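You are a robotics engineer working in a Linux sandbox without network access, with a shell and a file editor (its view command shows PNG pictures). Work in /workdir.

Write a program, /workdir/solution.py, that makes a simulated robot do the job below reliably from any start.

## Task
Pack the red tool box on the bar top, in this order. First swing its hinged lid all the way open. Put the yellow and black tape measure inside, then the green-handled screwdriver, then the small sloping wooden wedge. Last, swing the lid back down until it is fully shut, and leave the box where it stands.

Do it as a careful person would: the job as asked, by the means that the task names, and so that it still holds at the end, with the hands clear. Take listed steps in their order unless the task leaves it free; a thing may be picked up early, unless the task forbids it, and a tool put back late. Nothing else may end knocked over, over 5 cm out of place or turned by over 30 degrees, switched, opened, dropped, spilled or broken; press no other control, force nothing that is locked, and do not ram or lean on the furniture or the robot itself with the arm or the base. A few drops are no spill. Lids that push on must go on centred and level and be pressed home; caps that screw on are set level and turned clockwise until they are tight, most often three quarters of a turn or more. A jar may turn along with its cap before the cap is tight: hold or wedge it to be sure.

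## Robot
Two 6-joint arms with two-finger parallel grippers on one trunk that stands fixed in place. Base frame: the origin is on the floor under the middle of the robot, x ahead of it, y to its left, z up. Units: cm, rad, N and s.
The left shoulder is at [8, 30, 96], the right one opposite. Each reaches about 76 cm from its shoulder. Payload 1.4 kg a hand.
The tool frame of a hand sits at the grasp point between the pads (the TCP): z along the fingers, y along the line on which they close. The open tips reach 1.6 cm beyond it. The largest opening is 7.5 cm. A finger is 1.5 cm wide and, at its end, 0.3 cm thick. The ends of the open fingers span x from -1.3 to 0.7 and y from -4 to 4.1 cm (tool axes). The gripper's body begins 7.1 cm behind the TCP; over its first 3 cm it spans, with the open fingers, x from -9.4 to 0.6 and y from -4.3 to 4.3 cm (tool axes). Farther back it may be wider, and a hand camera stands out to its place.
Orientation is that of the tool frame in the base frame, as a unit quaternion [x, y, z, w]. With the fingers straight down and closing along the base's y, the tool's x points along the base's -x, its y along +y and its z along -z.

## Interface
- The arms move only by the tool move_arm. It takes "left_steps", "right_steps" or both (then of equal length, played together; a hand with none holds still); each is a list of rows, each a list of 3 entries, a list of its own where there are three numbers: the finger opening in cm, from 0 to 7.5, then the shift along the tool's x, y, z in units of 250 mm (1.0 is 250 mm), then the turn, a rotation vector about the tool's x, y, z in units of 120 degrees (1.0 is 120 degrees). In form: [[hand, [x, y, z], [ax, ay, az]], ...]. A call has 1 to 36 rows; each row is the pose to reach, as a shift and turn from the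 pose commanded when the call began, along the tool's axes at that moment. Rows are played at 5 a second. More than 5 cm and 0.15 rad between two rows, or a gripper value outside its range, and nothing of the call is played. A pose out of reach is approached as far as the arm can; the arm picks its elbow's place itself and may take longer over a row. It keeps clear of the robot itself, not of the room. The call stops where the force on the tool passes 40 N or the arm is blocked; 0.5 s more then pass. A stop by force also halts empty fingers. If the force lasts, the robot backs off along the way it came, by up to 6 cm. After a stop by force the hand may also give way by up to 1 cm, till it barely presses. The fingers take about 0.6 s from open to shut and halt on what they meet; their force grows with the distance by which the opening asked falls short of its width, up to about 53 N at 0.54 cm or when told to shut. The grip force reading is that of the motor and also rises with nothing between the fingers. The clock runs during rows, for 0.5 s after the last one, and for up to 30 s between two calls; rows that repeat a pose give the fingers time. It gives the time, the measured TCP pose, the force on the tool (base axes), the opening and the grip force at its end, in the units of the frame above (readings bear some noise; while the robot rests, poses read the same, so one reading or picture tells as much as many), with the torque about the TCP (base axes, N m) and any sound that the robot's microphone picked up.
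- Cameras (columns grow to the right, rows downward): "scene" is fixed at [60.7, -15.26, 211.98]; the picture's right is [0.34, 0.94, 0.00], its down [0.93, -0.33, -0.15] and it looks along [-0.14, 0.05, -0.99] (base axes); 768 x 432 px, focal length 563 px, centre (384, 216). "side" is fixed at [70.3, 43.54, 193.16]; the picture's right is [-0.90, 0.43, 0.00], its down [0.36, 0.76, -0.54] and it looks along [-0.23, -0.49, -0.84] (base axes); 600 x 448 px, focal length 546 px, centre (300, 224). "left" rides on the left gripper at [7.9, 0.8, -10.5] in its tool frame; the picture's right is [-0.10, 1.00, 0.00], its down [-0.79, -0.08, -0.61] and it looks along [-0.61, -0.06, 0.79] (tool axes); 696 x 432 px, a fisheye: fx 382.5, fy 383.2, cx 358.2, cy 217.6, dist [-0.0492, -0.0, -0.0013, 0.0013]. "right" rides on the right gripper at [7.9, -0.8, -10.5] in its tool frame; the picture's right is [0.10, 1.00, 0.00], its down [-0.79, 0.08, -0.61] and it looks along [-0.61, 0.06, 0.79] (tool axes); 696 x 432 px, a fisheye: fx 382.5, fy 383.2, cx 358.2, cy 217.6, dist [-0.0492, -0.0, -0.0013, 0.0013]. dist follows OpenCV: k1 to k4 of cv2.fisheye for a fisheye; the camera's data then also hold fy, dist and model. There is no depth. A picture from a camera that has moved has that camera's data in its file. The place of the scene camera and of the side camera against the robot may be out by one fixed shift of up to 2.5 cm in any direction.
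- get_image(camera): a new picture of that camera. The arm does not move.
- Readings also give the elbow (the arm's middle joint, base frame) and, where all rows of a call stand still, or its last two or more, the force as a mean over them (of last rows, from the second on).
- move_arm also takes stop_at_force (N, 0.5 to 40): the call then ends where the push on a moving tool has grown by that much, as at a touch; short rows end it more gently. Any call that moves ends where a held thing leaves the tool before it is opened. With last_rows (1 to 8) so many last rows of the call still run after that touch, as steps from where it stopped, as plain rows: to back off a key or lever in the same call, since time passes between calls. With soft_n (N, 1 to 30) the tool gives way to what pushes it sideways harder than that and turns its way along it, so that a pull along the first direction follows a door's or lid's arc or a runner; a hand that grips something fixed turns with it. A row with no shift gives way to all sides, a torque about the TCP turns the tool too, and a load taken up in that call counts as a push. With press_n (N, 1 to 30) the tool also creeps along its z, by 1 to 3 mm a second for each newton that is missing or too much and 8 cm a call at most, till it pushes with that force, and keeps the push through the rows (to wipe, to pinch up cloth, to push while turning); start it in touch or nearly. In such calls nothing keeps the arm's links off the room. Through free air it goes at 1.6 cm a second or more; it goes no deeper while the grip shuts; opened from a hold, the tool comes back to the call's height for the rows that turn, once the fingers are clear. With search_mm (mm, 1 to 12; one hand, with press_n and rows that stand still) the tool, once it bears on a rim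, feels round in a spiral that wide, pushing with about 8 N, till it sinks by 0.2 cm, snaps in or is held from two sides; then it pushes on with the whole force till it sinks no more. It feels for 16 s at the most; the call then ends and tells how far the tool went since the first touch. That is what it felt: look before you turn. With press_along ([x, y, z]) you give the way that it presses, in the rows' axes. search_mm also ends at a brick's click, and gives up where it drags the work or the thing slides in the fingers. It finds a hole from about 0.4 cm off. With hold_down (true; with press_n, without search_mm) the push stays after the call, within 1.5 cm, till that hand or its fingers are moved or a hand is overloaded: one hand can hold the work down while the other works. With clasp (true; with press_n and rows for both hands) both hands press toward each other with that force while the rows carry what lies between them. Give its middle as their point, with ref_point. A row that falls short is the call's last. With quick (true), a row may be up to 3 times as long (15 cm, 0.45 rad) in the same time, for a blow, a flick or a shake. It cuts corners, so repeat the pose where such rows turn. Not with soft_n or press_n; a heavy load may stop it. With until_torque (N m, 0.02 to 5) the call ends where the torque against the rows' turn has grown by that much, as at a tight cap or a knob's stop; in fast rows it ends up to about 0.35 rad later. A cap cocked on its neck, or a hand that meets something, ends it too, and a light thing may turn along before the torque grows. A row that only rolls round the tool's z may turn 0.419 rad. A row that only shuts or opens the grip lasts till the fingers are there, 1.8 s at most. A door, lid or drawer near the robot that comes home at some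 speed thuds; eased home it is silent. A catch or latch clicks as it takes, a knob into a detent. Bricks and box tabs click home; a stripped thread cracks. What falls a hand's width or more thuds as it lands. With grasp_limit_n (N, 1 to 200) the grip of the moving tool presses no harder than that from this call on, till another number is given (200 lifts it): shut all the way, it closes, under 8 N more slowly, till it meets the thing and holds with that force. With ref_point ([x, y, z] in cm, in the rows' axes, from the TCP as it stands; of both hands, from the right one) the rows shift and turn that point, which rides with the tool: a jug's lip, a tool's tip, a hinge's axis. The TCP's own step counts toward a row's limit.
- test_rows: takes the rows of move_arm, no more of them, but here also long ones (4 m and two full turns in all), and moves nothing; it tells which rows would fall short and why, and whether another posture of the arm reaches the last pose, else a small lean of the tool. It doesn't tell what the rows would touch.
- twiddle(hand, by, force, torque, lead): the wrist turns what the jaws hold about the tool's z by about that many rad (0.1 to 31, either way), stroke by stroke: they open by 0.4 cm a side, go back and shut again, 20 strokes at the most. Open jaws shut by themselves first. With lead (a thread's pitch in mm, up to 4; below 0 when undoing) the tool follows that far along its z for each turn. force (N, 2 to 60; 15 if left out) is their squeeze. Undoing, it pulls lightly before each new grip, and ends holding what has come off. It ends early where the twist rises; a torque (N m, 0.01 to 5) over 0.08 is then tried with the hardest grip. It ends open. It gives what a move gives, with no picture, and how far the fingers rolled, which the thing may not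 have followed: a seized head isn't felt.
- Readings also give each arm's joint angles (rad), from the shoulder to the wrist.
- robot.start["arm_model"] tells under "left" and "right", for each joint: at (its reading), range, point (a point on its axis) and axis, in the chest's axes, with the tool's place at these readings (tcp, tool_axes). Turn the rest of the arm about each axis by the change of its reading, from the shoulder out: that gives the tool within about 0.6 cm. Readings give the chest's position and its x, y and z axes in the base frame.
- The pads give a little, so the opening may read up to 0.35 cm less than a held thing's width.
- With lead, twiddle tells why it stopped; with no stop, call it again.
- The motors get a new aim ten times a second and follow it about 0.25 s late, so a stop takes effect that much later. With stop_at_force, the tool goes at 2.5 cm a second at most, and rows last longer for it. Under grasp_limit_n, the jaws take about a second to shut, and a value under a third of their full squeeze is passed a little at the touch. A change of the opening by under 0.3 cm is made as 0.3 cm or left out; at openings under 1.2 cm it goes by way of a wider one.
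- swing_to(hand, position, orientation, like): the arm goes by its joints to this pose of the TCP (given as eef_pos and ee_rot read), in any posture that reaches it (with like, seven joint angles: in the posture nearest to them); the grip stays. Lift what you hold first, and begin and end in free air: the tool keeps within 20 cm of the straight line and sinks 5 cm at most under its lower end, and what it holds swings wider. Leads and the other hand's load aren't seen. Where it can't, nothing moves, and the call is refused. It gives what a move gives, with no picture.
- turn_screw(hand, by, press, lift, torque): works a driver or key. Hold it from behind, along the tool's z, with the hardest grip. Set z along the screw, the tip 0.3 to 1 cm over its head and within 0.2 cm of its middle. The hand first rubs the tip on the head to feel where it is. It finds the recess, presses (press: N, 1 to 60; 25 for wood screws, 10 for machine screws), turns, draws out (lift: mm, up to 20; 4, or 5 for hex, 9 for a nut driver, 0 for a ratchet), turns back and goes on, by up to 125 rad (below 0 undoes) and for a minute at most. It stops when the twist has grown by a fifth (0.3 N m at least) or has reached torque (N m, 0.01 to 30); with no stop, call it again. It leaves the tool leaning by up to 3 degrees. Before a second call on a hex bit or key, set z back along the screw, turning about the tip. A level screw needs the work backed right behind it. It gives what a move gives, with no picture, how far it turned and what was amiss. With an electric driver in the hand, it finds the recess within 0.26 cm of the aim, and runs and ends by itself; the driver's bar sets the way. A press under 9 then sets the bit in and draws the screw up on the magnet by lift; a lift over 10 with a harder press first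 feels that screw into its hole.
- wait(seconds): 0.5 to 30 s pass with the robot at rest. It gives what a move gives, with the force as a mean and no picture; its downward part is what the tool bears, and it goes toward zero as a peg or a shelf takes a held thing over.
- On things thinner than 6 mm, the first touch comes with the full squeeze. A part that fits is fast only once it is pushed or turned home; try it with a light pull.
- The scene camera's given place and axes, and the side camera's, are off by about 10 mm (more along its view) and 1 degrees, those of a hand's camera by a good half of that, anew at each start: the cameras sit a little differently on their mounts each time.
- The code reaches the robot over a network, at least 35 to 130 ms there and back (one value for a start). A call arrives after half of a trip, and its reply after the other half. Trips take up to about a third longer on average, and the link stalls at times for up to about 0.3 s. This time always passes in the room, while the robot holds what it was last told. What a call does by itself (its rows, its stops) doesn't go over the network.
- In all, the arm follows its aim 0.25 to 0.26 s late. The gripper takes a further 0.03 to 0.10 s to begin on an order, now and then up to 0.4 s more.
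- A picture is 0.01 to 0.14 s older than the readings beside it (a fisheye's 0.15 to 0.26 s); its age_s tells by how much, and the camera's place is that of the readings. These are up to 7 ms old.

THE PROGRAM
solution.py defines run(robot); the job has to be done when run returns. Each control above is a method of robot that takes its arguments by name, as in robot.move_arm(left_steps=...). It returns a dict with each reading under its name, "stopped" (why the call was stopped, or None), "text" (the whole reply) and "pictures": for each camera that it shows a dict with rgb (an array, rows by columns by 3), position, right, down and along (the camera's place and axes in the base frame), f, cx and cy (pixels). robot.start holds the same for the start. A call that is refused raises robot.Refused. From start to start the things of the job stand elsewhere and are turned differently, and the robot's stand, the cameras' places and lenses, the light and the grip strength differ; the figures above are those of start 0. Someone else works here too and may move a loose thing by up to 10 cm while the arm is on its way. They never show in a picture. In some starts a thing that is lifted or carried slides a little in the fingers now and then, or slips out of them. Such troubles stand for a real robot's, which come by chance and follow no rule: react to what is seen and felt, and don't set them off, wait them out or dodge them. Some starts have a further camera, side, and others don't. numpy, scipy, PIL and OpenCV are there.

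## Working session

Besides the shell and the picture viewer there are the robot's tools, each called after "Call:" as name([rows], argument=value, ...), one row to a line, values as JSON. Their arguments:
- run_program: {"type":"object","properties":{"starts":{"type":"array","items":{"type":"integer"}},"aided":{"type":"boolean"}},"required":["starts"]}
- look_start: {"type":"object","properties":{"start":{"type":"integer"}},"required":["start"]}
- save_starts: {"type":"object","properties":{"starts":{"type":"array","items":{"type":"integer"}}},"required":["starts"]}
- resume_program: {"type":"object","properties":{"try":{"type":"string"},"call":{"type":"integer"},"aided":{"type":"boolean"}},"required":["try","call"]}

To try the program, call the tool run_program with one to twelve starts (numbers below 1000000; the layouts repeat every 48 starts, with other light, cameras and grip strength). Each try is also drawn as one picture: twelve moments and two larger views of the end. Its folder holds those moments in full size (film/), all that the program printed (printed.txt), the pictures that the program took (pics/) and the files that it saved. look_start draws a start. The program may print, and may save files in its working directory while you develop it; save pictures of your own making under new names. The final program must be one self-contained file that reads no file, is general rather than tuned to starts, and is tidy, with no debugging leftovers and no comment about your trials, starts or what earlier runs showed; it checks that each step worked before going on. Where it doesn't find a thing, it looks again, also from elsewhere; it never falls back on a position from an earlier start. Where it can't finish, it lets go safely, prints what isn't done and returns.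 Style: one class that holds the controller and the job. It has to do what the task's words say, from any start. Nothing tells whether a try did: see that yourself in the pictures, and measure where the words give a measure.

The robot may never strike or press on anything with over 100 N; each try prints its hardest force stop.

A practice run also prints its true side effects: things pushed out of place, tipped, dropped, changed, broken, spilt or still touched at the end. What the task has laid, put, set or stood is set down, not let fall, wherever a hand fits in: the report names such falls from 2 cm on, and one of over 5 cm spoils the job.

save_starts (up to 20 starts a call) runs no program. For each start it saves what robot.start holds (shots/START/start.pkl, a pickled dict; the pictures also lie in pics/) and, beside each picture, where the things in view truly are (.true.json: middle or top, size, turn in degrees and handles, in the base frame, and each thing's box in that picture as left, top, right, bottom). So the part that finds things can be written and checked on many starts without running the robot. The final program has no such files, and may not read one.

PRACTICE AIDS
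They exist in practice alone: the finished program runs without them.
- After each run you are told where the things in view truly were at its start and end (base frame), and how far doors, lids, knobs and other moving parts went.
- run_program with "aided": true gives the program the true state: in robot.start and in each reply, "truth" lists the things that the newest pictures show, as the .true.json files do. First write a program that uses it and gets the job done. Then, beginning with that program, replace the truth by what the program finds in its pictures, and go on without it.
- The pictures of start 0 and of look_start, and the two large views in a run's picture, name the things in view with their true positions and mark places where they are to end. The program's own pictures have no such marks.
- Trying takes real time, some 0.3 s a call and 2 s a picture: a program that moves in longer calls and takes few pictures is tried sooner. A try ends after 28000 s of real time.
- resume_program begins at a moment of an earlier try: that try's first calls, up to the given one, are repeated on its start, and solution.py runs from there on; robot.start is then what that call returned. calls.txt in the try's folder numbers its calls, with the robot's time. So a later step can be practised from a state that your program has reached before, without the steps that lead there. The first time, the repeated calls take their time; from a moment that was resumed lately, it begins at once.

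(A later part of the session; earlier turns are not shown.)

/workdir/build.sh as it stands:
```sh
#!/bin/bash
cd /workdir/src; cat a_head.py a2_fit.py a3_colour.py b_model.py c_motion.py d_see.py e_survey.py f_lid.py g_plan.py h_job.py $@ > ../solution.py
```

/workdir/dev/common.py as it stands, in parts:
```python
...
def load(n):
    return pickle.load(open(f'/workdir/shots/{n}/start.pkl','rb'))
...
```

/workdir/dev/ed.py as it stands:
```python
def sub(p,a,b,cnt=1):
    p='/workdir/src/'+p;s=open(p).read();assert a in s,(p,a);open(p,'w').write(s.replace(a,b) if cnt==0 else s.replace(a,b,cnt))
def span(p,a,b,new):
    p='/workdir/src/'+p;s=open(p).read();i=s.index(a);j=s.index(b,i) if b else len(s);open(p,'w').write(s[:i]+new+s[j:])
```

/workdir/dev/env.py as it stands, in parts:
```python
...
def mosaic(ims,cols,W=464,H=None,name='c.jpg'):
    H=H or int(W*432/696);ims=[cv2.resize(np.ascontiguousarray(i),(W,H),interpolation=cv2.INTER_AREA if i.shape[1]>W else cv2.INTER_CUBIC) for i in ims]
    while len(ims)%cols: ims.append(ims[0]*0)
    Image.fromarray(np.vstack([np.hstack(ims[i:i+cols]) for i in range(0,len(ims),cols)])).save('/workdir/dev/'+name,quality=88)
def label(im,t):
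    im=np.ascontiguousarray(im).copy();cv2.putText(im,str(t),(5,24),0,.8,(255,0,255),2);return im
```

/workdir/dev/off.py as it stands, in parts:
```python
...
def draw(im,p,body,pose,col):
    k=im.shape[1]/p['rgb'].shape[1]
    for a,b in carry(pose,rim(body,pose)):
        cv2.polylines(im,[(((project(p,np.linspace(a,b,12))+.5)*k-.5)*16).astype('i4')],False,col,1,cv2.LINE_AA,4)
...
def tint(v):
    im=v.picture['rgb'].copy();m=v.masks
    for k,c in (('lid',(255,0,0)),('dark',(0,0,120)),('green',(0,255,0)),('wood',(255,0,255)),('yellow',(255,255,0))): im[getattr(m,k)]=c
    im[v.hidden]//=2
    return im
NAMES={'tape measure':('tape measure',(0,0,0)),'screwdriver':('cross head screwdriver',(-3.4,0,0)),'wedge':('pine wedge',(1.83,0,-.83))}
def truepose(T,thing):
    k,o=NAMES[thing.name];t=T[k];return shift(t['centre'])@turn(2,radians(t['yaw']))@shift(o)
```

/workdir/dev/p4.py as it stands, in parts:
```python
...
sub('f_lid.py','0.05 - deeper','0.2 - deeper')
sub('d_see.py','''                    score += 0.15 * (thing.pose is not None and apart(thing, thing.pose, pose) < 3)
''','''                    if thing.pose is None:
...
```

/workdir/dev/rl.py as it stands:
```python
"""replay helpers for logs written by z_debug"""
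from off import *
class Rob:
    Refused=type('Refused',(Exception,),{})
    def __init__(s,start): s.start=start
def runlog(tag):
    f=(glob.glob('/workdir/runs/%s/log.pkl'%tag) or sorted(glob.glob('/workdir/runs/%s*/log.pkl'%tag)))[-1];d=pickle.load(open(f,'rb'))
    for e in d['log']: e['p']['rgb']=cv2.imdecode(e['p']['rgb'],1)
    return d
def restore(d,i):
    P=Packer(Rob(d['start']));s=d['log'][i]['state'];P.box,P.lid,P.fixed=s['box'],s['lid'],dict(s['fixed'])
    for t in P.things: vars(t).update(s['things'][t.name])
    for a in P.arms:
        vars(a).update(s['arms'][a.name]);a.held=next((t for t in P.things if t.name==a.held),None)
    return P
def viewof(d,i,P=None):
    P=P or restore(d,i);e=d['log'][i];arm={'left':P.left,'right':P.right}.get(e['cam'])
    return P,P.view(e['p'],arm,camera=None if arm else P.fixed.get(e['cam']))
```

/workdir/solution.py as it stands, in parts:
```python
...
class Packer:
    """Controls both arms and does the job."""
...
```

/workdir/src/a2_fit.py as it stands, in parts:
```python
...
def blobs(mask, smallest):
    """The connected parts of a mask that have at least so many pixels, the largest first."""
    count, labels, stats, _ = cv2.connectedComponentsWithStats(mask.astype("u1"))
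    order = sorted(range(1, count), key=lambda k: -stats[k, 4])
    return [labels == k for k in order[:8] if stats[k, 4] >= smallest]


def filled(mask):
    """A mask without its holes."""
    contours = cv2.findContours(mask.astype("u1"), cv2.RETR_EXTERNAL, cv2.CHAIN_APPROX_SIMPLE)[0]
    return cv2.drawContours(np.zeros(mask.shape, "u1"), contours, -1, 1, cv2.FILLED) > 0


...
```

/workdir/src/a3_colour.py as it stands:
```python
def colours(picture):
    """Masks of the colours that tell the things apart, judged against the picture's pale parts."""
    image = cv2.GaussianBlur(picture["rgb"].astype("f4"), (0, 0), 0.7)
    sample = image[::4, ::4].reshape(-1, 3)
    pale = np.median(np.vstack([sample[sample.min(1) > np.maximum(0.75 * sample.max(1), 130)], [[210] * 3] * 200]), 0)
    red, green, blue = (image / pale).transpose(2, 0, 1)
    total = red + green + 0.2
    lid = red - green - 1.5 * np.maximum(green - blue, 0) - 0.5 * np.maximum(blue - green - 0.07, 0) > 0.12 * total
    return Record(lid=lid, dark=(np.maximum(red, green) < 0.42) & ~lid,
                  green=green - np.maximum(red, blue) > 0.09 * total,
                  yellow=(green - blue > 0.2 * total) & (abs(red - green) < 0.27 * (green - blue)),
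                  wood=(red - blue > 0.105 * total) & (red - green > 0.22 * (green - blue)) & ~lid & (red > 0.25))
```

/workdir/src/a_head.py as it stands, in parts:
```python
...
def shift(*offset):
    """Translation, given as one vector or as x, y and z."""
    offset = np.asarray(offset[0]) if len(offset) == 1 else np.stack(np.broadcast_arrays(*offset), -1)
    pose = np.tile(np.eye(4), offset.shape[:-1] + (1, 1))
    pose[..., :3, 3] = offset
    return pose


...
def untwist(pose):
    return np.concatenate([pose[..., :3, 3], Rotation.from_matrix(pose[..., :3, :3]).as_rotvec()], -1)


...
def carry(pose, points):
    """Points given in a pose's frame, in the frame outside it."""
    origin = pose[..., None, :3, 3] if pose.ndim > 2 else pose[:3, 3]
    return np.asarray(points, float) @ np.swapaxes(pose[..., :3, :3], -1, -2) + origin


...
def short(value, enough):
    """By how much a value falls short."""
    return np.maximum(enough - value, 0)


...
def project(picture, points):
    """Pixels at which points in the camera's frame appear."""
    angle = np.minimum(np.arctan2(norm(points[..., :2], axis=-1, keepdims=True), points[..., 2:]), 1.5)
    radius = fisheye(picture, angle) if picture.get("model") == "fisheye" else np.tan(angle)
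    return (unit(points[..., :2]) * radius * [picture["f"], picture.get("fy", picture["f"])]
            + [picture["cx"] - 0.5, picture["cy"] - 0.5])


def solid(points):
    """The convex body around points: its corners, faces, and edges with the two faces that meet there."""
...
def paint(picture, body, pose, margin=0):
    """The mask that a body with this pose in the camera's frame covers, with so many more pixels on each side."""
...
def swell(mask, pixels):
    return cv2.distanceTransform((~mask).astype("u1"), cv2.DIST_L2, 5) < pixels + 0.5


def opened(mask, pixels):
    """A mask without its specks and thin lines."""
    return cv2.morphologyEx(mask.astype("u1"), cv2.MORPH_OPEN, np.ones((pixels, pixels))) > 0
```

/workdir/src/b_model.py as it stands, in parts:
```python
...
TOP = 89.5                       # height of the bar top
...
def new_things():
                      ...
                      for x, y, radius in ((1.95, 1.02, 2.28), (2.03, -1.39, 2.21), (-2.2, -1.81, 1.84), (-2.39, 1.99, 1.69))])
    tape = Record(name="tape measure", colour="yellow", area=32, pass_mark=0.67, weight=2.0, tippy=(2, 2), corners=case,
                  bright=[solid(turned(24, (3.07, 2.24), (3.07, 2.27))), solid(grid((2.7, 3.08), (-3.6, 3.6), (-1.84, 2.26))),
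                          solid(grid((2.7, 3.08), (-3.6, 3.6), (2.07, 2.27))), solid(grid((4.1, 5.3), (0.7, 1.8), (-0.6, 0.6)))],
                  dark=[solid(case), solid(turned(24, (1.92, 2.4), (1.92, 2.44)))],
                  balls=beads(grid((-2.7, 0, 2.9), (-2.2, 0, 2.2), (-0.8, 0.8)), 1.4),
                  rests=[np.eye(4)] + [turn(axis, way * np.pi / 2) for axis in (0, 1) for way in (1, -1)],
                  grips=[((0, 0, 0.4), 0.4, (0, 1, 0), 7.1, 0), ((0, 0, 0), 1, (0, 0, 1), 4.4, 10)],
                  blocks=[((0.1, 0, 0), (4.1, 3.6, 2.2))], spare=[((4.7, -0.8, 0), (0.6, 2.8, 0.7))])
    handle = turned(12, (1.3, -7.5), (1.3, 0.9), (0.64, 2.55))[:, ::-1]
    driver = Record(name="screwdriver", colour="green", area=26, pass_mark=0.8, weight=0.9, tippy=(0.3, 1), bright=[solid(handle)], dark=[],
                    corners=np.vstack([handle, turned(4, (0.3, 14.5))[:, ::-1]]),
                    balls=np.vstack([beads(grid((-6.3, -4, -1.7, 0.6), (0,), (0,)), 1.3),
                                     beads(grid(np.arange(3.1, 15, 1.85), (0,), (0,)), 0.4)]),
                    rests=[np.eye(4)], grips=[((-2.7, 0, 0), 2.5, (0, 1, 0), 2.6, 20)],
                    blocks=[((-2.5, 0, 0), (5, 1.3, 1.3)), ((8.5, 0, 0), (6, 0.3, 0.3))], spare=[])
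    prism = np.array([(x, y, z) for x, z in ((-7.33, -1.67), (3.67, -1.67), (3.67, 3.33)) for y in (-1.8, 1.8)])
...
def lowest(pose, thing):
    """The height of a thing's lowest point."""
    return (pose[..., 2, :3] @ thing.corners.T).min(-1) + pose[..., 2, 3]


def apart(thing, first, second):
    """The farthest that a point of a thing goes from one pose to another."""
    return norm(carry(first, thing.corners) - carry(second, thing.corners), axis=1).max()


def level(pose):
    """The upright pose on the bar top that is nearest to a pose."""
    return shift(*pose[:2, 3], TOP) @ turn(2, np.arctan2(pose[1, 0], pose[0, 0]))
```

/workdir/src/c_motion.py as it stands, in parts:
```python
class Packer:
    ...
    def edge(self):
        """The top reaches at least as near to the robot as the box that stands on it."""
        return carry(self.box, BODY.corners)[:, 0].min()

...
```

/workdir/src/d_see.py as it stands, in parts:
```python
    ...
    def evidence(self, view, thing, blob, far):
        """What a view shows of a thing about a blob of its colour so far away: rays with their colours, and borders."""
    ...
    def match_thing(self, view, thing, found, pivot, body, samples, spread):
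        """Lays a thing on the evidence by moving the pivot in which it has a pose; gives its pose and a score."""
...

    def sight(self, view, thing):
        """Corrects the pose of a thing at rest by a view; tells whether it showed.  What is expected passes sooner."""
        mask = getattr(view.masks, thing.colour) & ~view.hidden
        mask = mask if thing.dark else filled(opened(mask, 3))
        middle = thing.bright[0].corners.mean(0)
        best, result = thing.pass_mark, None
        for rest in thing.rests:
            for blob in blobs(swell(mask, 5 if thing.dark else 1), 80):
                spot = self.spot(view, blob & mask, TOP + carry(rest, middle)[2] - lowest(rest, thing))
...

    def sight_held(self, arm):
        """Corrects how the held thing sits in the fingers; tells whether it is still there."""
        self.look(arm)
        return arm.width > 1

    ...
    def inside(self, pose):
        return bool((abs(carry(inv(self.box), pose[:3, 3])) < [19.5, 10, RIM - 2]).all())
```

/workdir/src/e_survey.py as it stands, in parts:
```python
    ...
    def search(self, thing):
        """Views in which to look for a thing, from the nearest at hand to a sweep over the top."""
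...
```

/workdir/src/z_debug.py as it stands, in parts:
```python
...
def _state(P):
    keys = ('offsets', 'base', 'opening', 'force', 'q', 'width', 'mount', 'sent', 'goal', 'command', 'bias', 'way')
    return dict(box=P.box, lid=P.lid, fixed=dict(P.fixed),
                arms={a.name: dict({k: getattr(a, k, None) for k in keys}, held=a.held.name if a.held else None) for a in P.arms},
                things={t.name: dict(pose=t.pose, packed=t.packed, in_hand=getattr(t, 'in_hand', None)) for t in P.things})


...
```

View /workdir/dev/c.jpg

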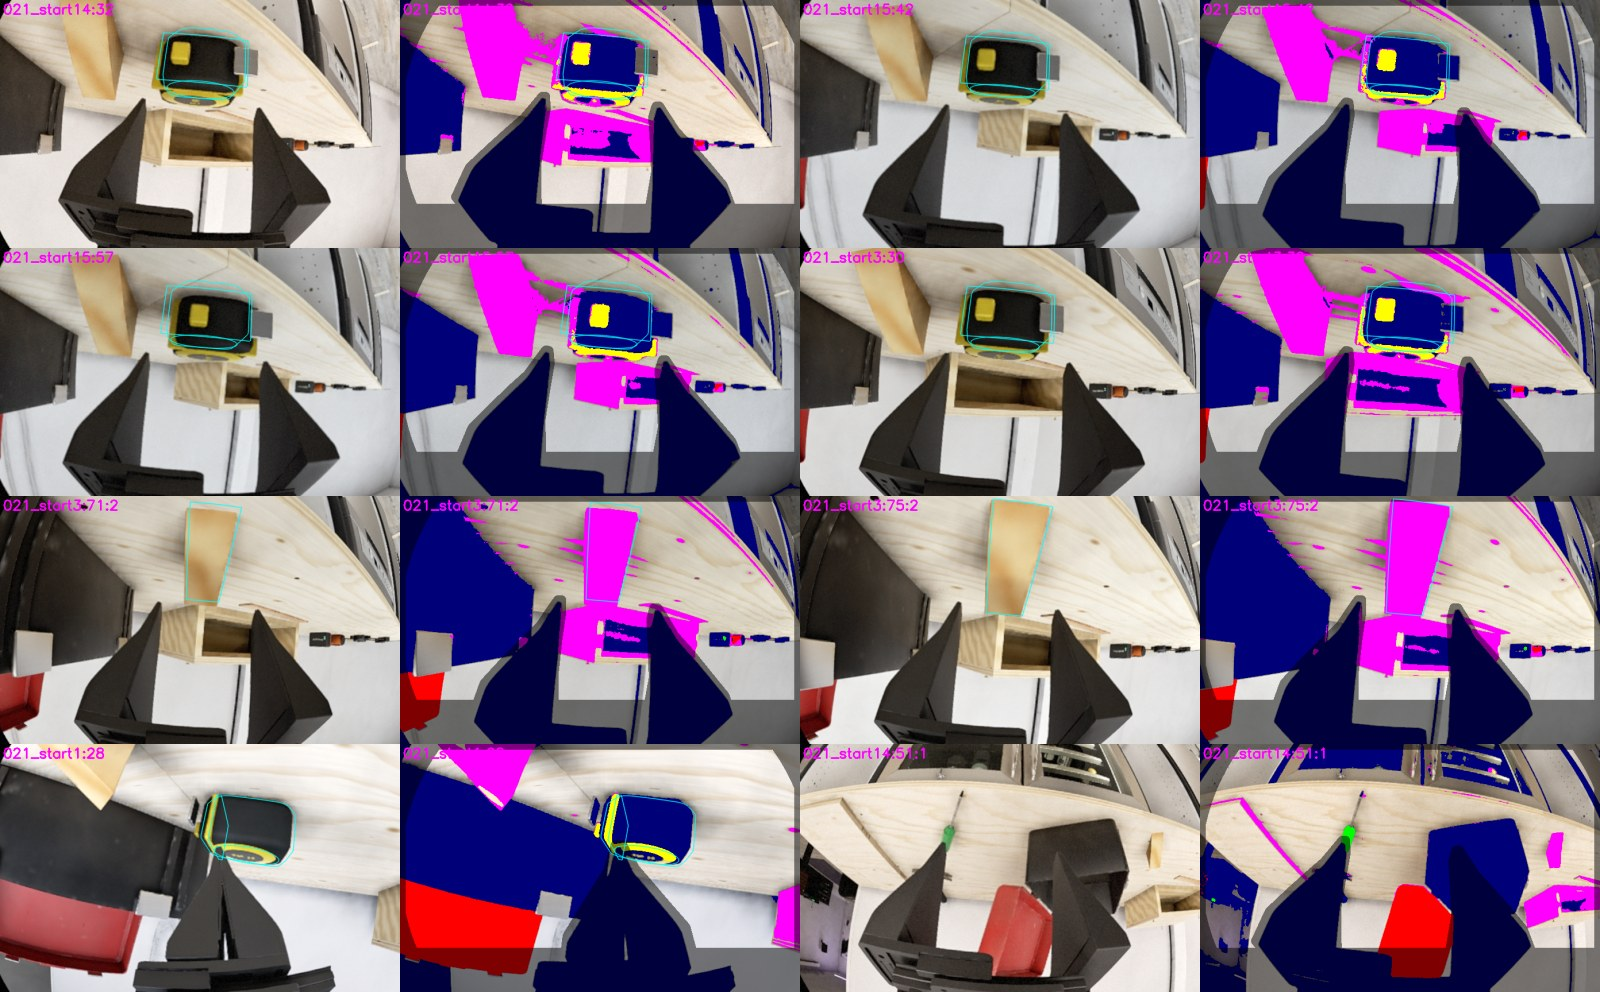

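```bash
cd /workdir && cat > dev/p5.py <<'EOF'
from ed import *
span('d_see.py','    def sight(self','    def sight_held','''    def match_near(self, view, thing, mask, pose):
        """Fits a thing at rest to that part of a view where it is expected; gives its pose and a score."""
        far = norm((pose - view.camera)[:3, 3])
        near = swell(paint(view.picture, solid(thing.corners), inv(view.camera) @ pose), int(2 * view.picture["f"] / far))
        if (mask & near).sum() < 60:
            return pose, 0
        view, pivot = Record(**{**vars(view), "hidden": view.hidden | ~near}), shift(pose[:3, 3])
        body = min((level(pose @ inv(rest)) @ rest for rest in thing.rests), key=lambda upright: norm((upright - pose)[2, :3]))
        body[:3, 3] = 0
        return self.match_thing(view, thing, self.evidence(view, thing, mask & near, far), pivot, body,
                                np.outer([0, -0.2, 0.2], np.eye(6)[5]), np.array([1, 1, 0.4, 0.012, 0.012, 0.16]))

    def match_anywhere(self, view, thing, mask, rest):
        """Fits a thing that lies in a given way to each likely patch of its colour; gives poses and scores."""
        middle = thing.bright[0].corners.mean(0)
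        for blob in blobs(swell(mask, 5 if thing.dark else 1), 80):
            spot = self.spot(view, blob & mask, TOP + carry(rest, middle)[2] - lowest(rest, thing))
            far = norm(spot - view.camera[:3, 3])
            if (0.1 < (blob & mask).sum() * (far / view.picture["f"]) ** 2 / thing.area < 1.7
                    and self.edge() - 5 < spot[0] < 100 and abs(spot[1]) < 90):
                pose, score = self.match_thing(view, thing, self.evidence(view, thing, blob & mask, far), shift(spot),
                                               rest @ shift(-middle), np.outer(np.arange(8) * np.pi / 4, np.eye(6)[5]),
                                               np.array([1.5, 1.5, 0.5, 0.012, 0.012, 0.35]))
                known, leeway = (self.box, 45) if thing.pose is None else (thing.pose, 12)
                yield pose, (score - 0.004 * short(leeway, norm((pose - known)[:2, 3])) - 0.05 * (rest is not thing.rests[0])
                             - 0.1 * short(1.2, abs(lowest(pose, thing) - TOP)))

    def sight(self, view, thing):
        """Corrects the pose of a thing at rest by a view; tells whether it showed.  What is expected passes sooner."""
        mask = getattr(view.masks, thing.colour) & ~view.hidden
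        mask = mask if thing.dark else filled(opened(mask, 3))
        matches = [(thing.pose, thing.pass_mark)]
        if thing.pose is not None:
            pose, score = self.match_near(view, thing, mask, thing.pose)
            if apart(thing, thing.pose, pose) > 1:
                pose, score = self.match_near(view, thing, mask, pose)
            self.near = score
            matches.append((pose, score + 0.15 * (apart(thing, thing.pose, pose) < 3)))
        for rest, margin in zip(thing.rests, (0.15, 0.03, 0.03, 0.03, 0.03)):
            if max(score for _, score in matches) < thing.pass_mark + margin:
                matches += self.match_anywhere(view, thing, mask, rest)
        thing.pose, score = max(matches, key=lambda match: match[1])
        self.score = score
        return score > thing.pass_mark

''')
EOF
cd dev && python p5.py && cat > t21.py <<'EOF'
# regression over logged sightings: t21.py part nparts pattern...
from rl import *
import re
part,n=int(sys.argv[1]),int(sys.argv[2]);fs=sorted(f for p in sys.argv[3:] for f in glob.glob('/workdir/runs/%s*/trace.txt'%p))[part::n]
for f in fs:
    tag=f.split('/')[-2];d=runlog(tag);last=None;s=tag+':';on=False;prev=None
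    for l in open(f):
        m=re.search(r'picture (\d+)',l)
        if m: last=int(m.group(1))
        on|='> pack' in l
        m=re.search(r'= sight\(view, ([a-z ]+)\) -> (\w+)',l)
        if m and on:
            P,v=viewof(d,last);t=next(t for t in P.things if t.name==m.group(1));T=d['log'][last]['truth'];P.near=0
            if t.pose is not None and P.inside(t.pose) and not os.environ.get('IN'): continue
            if prev!=t.name: s+='\n   '+t.name[:4];prev=t.name
            t0=time.time();ok=P.sight(v,t);k=NAMES[t.name][0];e=''
            if ok and k in T:
                O=truepose(T,t);G=P.box[:3,3]+[0,0,6.1]-T['tool box']['centre'];err=norm(t.pose[:3,3]-O[:3,3]-G);a=np.degrees(norm(untwist(inv(O)@t.pose)[3:]))
                if err>1.3 or a>4: e='(%.1f,%.0f)'%(err,a)
            s+=' %d%s%s%.0f%s'%(last,'' if m.group(2)=='True' else '*','+' if ok else '-',100*P.near,e)
    print(s,flush=True)
EOF
export OMP_NUM_THREADS=1; time (python t21.py 0 2 020 021 > o0.txt & python t21.py 1 2 020 021 > o1.txt; wait); cat o0.txt o1.txt
```

```text
020_start0:
   tape 22+88 23+72 24+72
   scre 29+89(1.3,0) 30+103 31+94
   wedg 36+96 37+90(1.3,1) 38+89(1.4,1)
020_start33:
   tape 21+80 22+69 23+70 24+70 25*+70 26+70
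   scre 33+104 34+89 35+86
   wedg 43+97 44+82 45+80
020_start6:
   tape 21+83(1.4,9) 22+82 23+83
   scre 30+106 31+96(1.5,2) 32+92(1.4,1)
   wedg 40+96 41+90 42+83
021_start1:
   tape 21+79 24+80 25+84 28*+72 29*+72 30+76 33+69 34+81 37*+55 38*+56 39+79 42+71 43*-62 44*-62 45*-0 46*-0 47+67 50+71 51+75
021_start14:
   tape 21+75 24+84 25+79 26+81 27+79 31+87 32*+66 33*+65 34+77 35*+66 36*+67 37+75 38*+63 39*+65 40+76 41*+62 42+65 43+65
   scre 51*-0 52*-0 53*-0 54*-0 55+0(1.5,0) 56+90 57+86
   wedg 65+96 66+81 67+79
021_start3:
   tape 21+83 24+72 25+70 29+83 30*+66 31*+66 32+74 33*+59 34*+61 35+73 36*+69 37*+66 38+75 39*+64(1.1,5) 40*+66 41+75 42*+66 43*+66 44+74 45*+66 46+64 47+68 48+66
   scre 56+102(1.6,1) 59+90 60+80
   wedg 68+93 71*+68 72*+67 73+92 74+72 75*-67 76*-66 77+90 78+72 79*-66 80*-66 81+92 82*+70 83*+72 84+91 87+80 88+71 92*-67 93+97 94+77 95+77
020_start2:
   tape 21+79 22+84 23+86 24+87 25+83 26+85 27+85 28+86 29+85
   scre 36+103 37+92 38+92
   wedg 44+96 45+89 46+89
020_start4:
   tape 21+87 22+83 23+83
   scre 30+106 33+92 34+89
   wedg 42+97 43+92 44+97
020_start7:
   tape 21*-0 22*-0 23+0 24+72 25+70 26+69 27+68 28+70 29+69 30+69
   scre 37+105(1.4,1) 38+97(1.7,1) 39+83(1.7,1)
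   wedg 47+97 48+92 49+92
021_start13:
   tape 21+84(0.9,5) 22+84 23+81
   scre 30+107 31+86 32+82
   wedg 40+96 41+97 42+94
021_start15:
   tape 21+78(2.3,2) 24+76 25+78 28+76 29+77 32+72 33+75 36+71(1.3,1) 37+69 41+77 42*+63(1.6,1) 43*+68(1.6,1) 44+70 47*+61(0.7,5) 48*+59(1.3,3) 49+72(1.5,2) 52*+63(0.7,5) 53*+65(1.5,1) 54+71(1.5,2) 57*+62(0.8,4) 58*+64(1.6,1) 59+73(1.5,2) 62*+60 63*+59(0.6,4) 64+73(1.5,2) 67*+65(1.6,1) 68*+65(1.6,1) 69+72(1.7,2) 72*+63(1.5,1) 73*+64(1.5,1) 74+72(1.4,2) 77*+61(1.6,1) 78*+63(0.7,5) 79+73 82*+66(0.6,5) 83*+65(1.6,1) 84+72(1.5,2) 85*+65(0.6,5) 86*+62(1.7,1)
021_start5:
   tape 21+77 22+82 23+83
   scre 31+106 34+96(1.5,1) 35+82(1.4,0)
   wedg 43+97 44+97 45+95 46+96 47+97 48+95
real	1m4.745s
user	1m45.922s
sys	0m1.514s
```

```bash
cd /workdir/dev && cat > v4.py <<'EOF'
from rl import *
k=int(sys.argv[1]);ims=[];cache={}
for a in sys.argv[2:]:
    tag,i=a.split(':')[:2];i=int(i)
    d=cache.setdefault(tag,None) or runlog(tag);cache[tag]=d
    P,v=viewof(d,i);t=P.things[k];p=v.picture;P.sight(v,t)
    c=project(p,carry(inv(v.camera),t.pose[:3,3])).astype(int);R=int(os.environ.get('R',110));x0,y0=np.clip(c-R,0,[696-2*R,432-2*R]);K=3
    for j,im in enumerate(((255*(p['rgb']/255.)**.6).astype('u1').copy(),tint(v))[:int(os.environ.get('N',2))]):
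        im=cv2.resize(im,None,fx=K,fy=K,interpolation=cv2.INTER_CUBIC)
        for b in t.bright+t.dark[:1]: draw(im,p,b,inv(v.camera)@t.pose,(0,255,255))
        ims.append(label(im[y0*K:(y0+2*R)*K,x0*K:(x0+2*R)*K],a+' %.2f'%P.score))
W=int(os.environ.get('W',400));mosaic(ims,int(os.environ.get('C',4)),W,W)
EOF
python v4.py 0 021_start15:47 021_start15:48 021_start14:42 021_start3:48 020_start7:26 020_start33:24
```

```text
(no output)
```

View /workdir/dev/c.jpg

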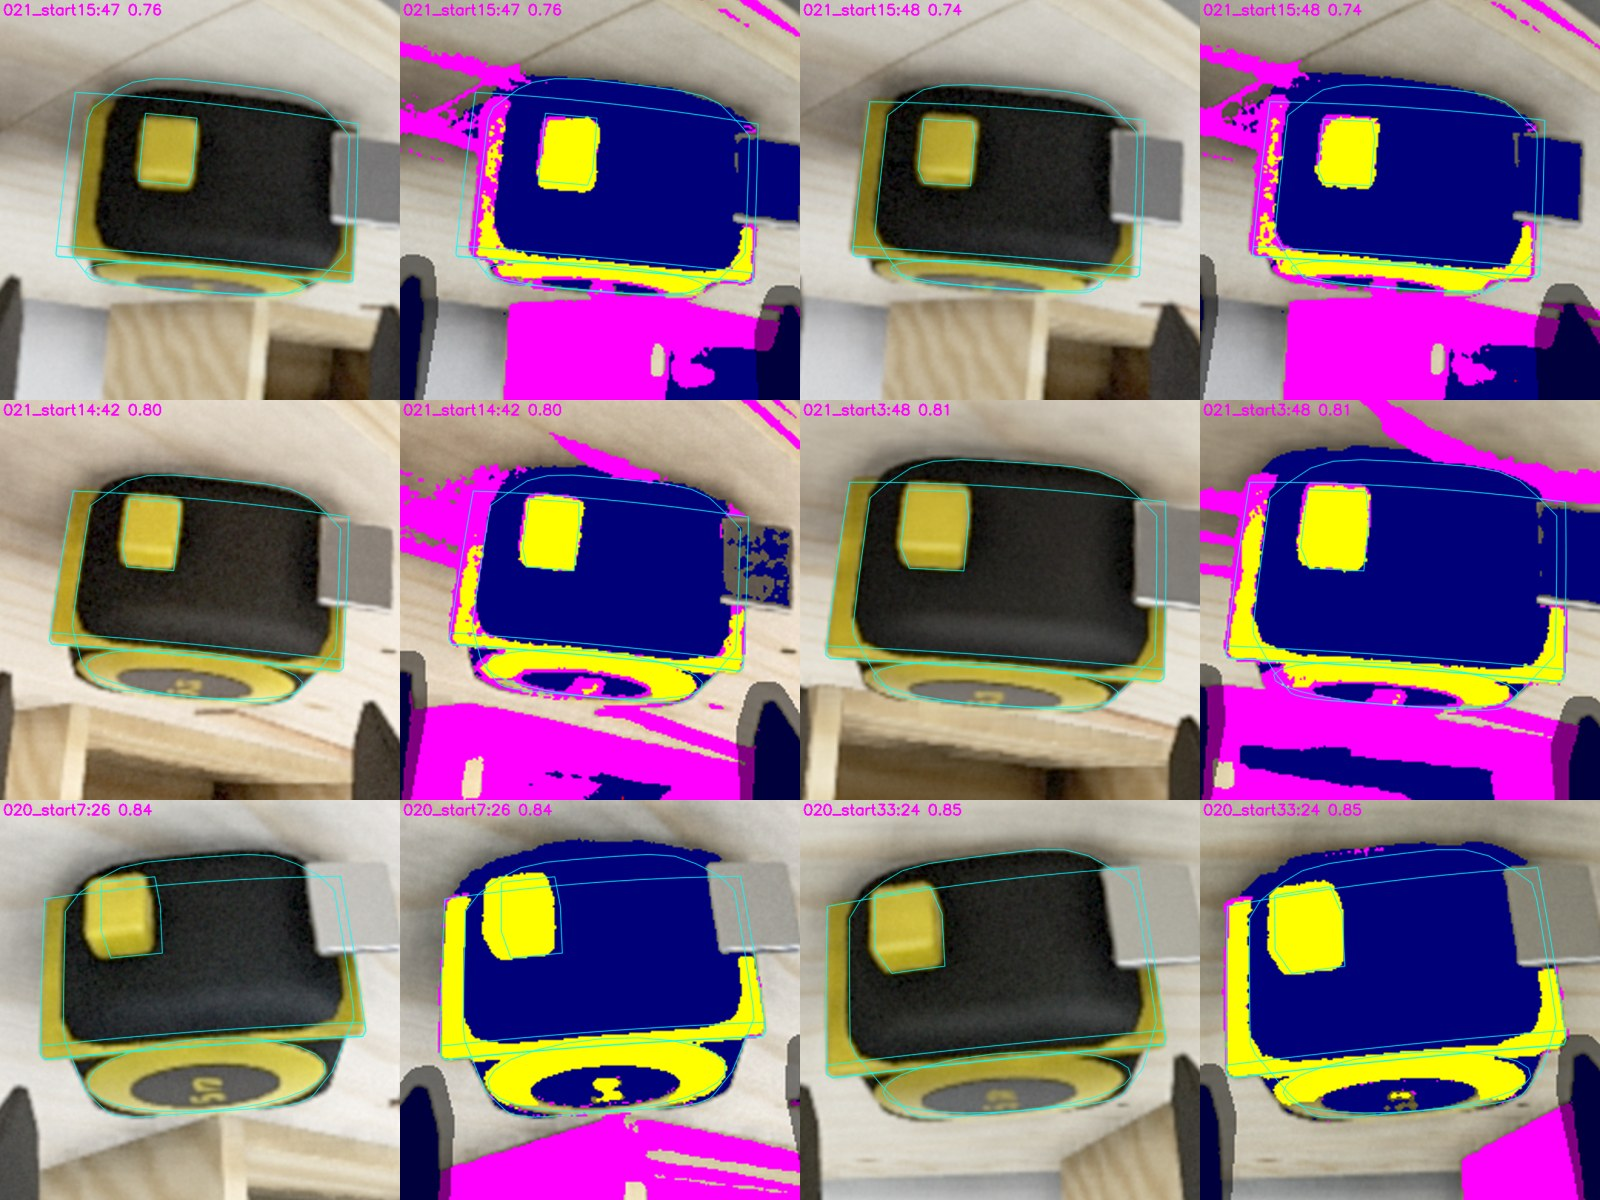

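```bash
cd /workdir && cat > dev/p6.py <<'EOF'
from ed import *
sub('a3_colour.py','0.27 * (green - blue)','0.38 * (green - blue)')
sub('b_model.py','spare=[((4.7, -0.8, 0), (0.6, 2.8, 0.7))]','spare=[((4.7, -1.2, 0), (0.6, 3.2, 0.8))]')
sub('d_see.py','score + 0.15 * (apart(thing, thing.pose, pose) < 3)','score + np.interp(apart(thing, thing.pose, pose), (1.5, 4), (0.22, 0))')
EOF
cd dev && python p6.py; export OMP_NUM_THREADS=1; (python t21.py 0 2 021 020_start7 020_start33 > o0.txt & python t21.py 1 2 021 020_start7 020_start33 > o1.txt; wait); cat o0.txt o1.txt | grep -E ':|tape'
cat > /workdir/mkresume.py <<'EOF'
#!/usr/bin/env python
# mkresume.py tag picture 'code' : solution.py that goes on from the moment of that picture
import sys,pickle,base64,subprocess,glob,zlib
tag,i,code=sys.argv[1],int(sys.argv[2]),sys.argv[3]
d=pickle.load(open('/workdir/runs/%s/log.pkl'%tag,'rb'));e=d['log'][i]
lens={k:{a:(b if a!='rgb' else b.shape) for a,b in p.items()} for k,p in d['start']['pictures'].items()}
start={k:v for k,v in d['start'].items() if k!='pictures' and k!='truth'}
blob=base64.b64encode(zlib.compress(pickle.dumps((lens,start,e['state'],e['truth'])))).decode()
open('/workdir/src/zz_resume.py','w').write('''

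import base64 as _b64, zlib as _z
_plain = run
def _go(self):
    arm_l, arm_r = self.arms
    tape, driver, wedge = self.things
    R = self.robot
%s
def run(robot):
    lens, start, s, truth = _pickle.loads(_z.decompress(_b64.b64decode(%r)))
    start['pictures'] = {k: dict(p, rgb=np.zeros(p['rgb'], 'u1')) for k, p in lens.items()}
    class Rob:
        def __getattr__(self, k): return start if k == 'start' else getattr(robot, k)
    init = Packer.__init__
    def begin(P, R):
        init(P, R); R.truth = truth
        P.box, P.lid, P.fixed = s['box'], s['lid'], dict(s['fixed'])
        for t in P.things: vars(t).update(s['things'][t.name])
        for a in P.arms:
            vars(a).update(s['arms'][a.name]); a.held = next((t for t in P.things if t.name == a.held), None)
    Packer.__init__, Packer.run = begin, _go
    _plain(Rob())
'''%('\n'.join('    '+l for l in code.splitlines()),blob))
subprocess.run(['/workdir/build.sh','z_debug.py','zz_resume.py']);print('call',e['call'])
EOF
chmod +x /workdir/mkresume.py; cd /workdir; sed -i "s/things={t.name: dict(pose=t.pose, packed=t.packed,/things={t.name: dict(pose=t.pose, packed=t.packed, carried=t.carried,/" src/z_debug.py; sed -n 68,74p runs/021_start1/calls.txt | cut -c1-150; grep 'picture 21 ' runs/021_start1/trace.txt
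```

```text
020_start33:
   tape 21+79 22+70 23+69 24+71 25*+69 26+70
021_start1:
   tape 21+79 24+80 25+84 28*+72 29*+72 30+76 33+69 34+81 37*+54 38*+56 39+79 42+71 43*-62 44*-62 45*-0 46*-0 47+70(0.9,15) 50+71 51+75
021_start14:
   tape 21+76 24+83 25+80 26+81 27+79 31+89 32*+71 33*+71 34+73 35*+71 36*+71 37+74 38*+71 39*+71 40+76 41*+68 42+66 43+73
021_start3:
   tape 21+81 24+73 25+69 29+83 30*+70 31*+69 32+73 33*+69 34*+68(0.8,4) 35+72 36*+70 37*+69 38+74 39*+69 40*+69 41+74 42*+69 43*+67(0.8,4) 44+75 45*+70 46+69 47+69 48+68
020_start7:
   tape 21*-0 22*-0 23+0 24+72 25+70 26+69 27+68 28+70 29+69 30+69
021_start13:
   tape 21+85(0.8,6) 22+84 23+81
021_start15:
   tape 21+78(2.5,2) 24+78 25+79 28+76 29+77 32+73 33+75 36+71(1.3,1) 37+69 41+77 42*+69(1.5,1) 43*+70(1.4,1) 44+70 47*+66(1.4,1) 48*+67(1.4,1) 49+71(1.4,2) 52*+67(1.4,2) 53*+67(1.4,2) 54+70(1.4,2) 57*+68(1.5,2) 58*+65(1.4,2) 59+73(1.5,2) 62*+66(1.4,1) 63*+66(1.4,1) 64+71 67*+68(1.5,2) 68*+67(1.5,1) 69+71(1.4,2) 72*+64(1.1,9) 73*+64 74+71(1.4,2) 77*+67(1.4,1) 78*+67(1.4,1) 79+72(1.3,2) 82*+67(1.5,2) 83*+67(1.4,2) 84+72(1.5,3) 85*+66(1.5,1) 86*+66(1.4,1)
021_start5:
   tape 21+77 22+82 23+82
68 145.3 s get_image
69 148.4 s move_arm
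70 148.5 s get_image
71 153.3 s get_image
72 153.4 s get_image
73 157.0 s move_arm
74 160.6 s move_arm
[ 70  148.4]     picture 21 left
```

```bash
cd /workdir; ls; wc -l src/*.py; cat build.sh; cat mkresume.py
```

```text
build.sh
dev
dg.py
ll.sh
mkresume.py
old
pics
runs
shots
solution.py
src
start0
tr.sh
  100 src/a2_fit.py
   14 src/a3_colour.py
  249 src/a_head.py
   99 src/b_model.py
  272 src/c_motion.py
  232 src/d_see.py
   99 src/e_survey.py
  149 src/f_lid.py
  218 src/g_plan.py
  131 src/h_job.py
   40 src/x_collect.py
  138 src/z_debug.py
 1741 total
#!/bin/bash
cd /workdir/src; cat a_head.py a2_fit.py a3_colour.py b_model.py c_motion.py d_see.py e_survey.py f_lid.py g_plan.py h_job.py $@ > ../solution.py
#!/usr/bin/env python
# mkresume.py tag picture 'code' : solution.py that goes on from the moment of that picture
import sys,pickle,base64,subprocess,glob,zlib
tag,i,code=sys.argv[1],int(sys.argv[2]),sys.argv[3]
d=pickle.load(open('/workdir/runs/%s/log.pkl'%tag,'rb'));e=d['log'][i]
lens={k:{a:(b if a!='rgb' else b.shape) for a,b in p.items()} for k,p in d['start']['pictures'].items()}
start={k:v for k,v in d['start'].items() if k!='pictures' and k!='truth'}
blob=base64.b64encode(zlib.compress(pickle.dumps((lens,start,e['state'],e['truth'])))).decode()
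open('/workdir/src/zz_resume.py','w').write('''

import base64 as _b64, zlib as _z
_plain = run
def _go(self):
    arm_l, arm_r = self.arms
    tape, driver, wedge = self.things
    R = self.robot
%s
def run(robot):
    lens, start, s, truth = _pickle.loads(_z.decompress(_b64.b64decode(%r)))
    start['pictures'] = {k: dict(p, rgb=np.zeros(p['rgb'], 'u1')) for k, p in lens.items()}
    class Rob:
        def __getattr__(self, k): return start if k == 'start' else getattr(robot, k)
    init = Packer.__init__
    def begin(P, R):
        init(P, R); R.truth = truth
        P.box, P.lid, P.fixed = s['box'], s['lid'], dict(s['fixed'])
        for t in P.things: vars(t).update(s['things'][t.name])
        for a in P.arms:
            vars(a).update(s['arms'][a.name]); a.held = next((t for t in P.things if t.name == a.held), None)
    Packer.__init__, Packer.run = begin, _go
    _plain(Rob())
'''%('\n'.join('    '+l for l in code.splitlines()),blob))
subprocess.run(['/workdir/build.sh','z_debug.py','zz_resume.py']);print('call',e['call'])
```

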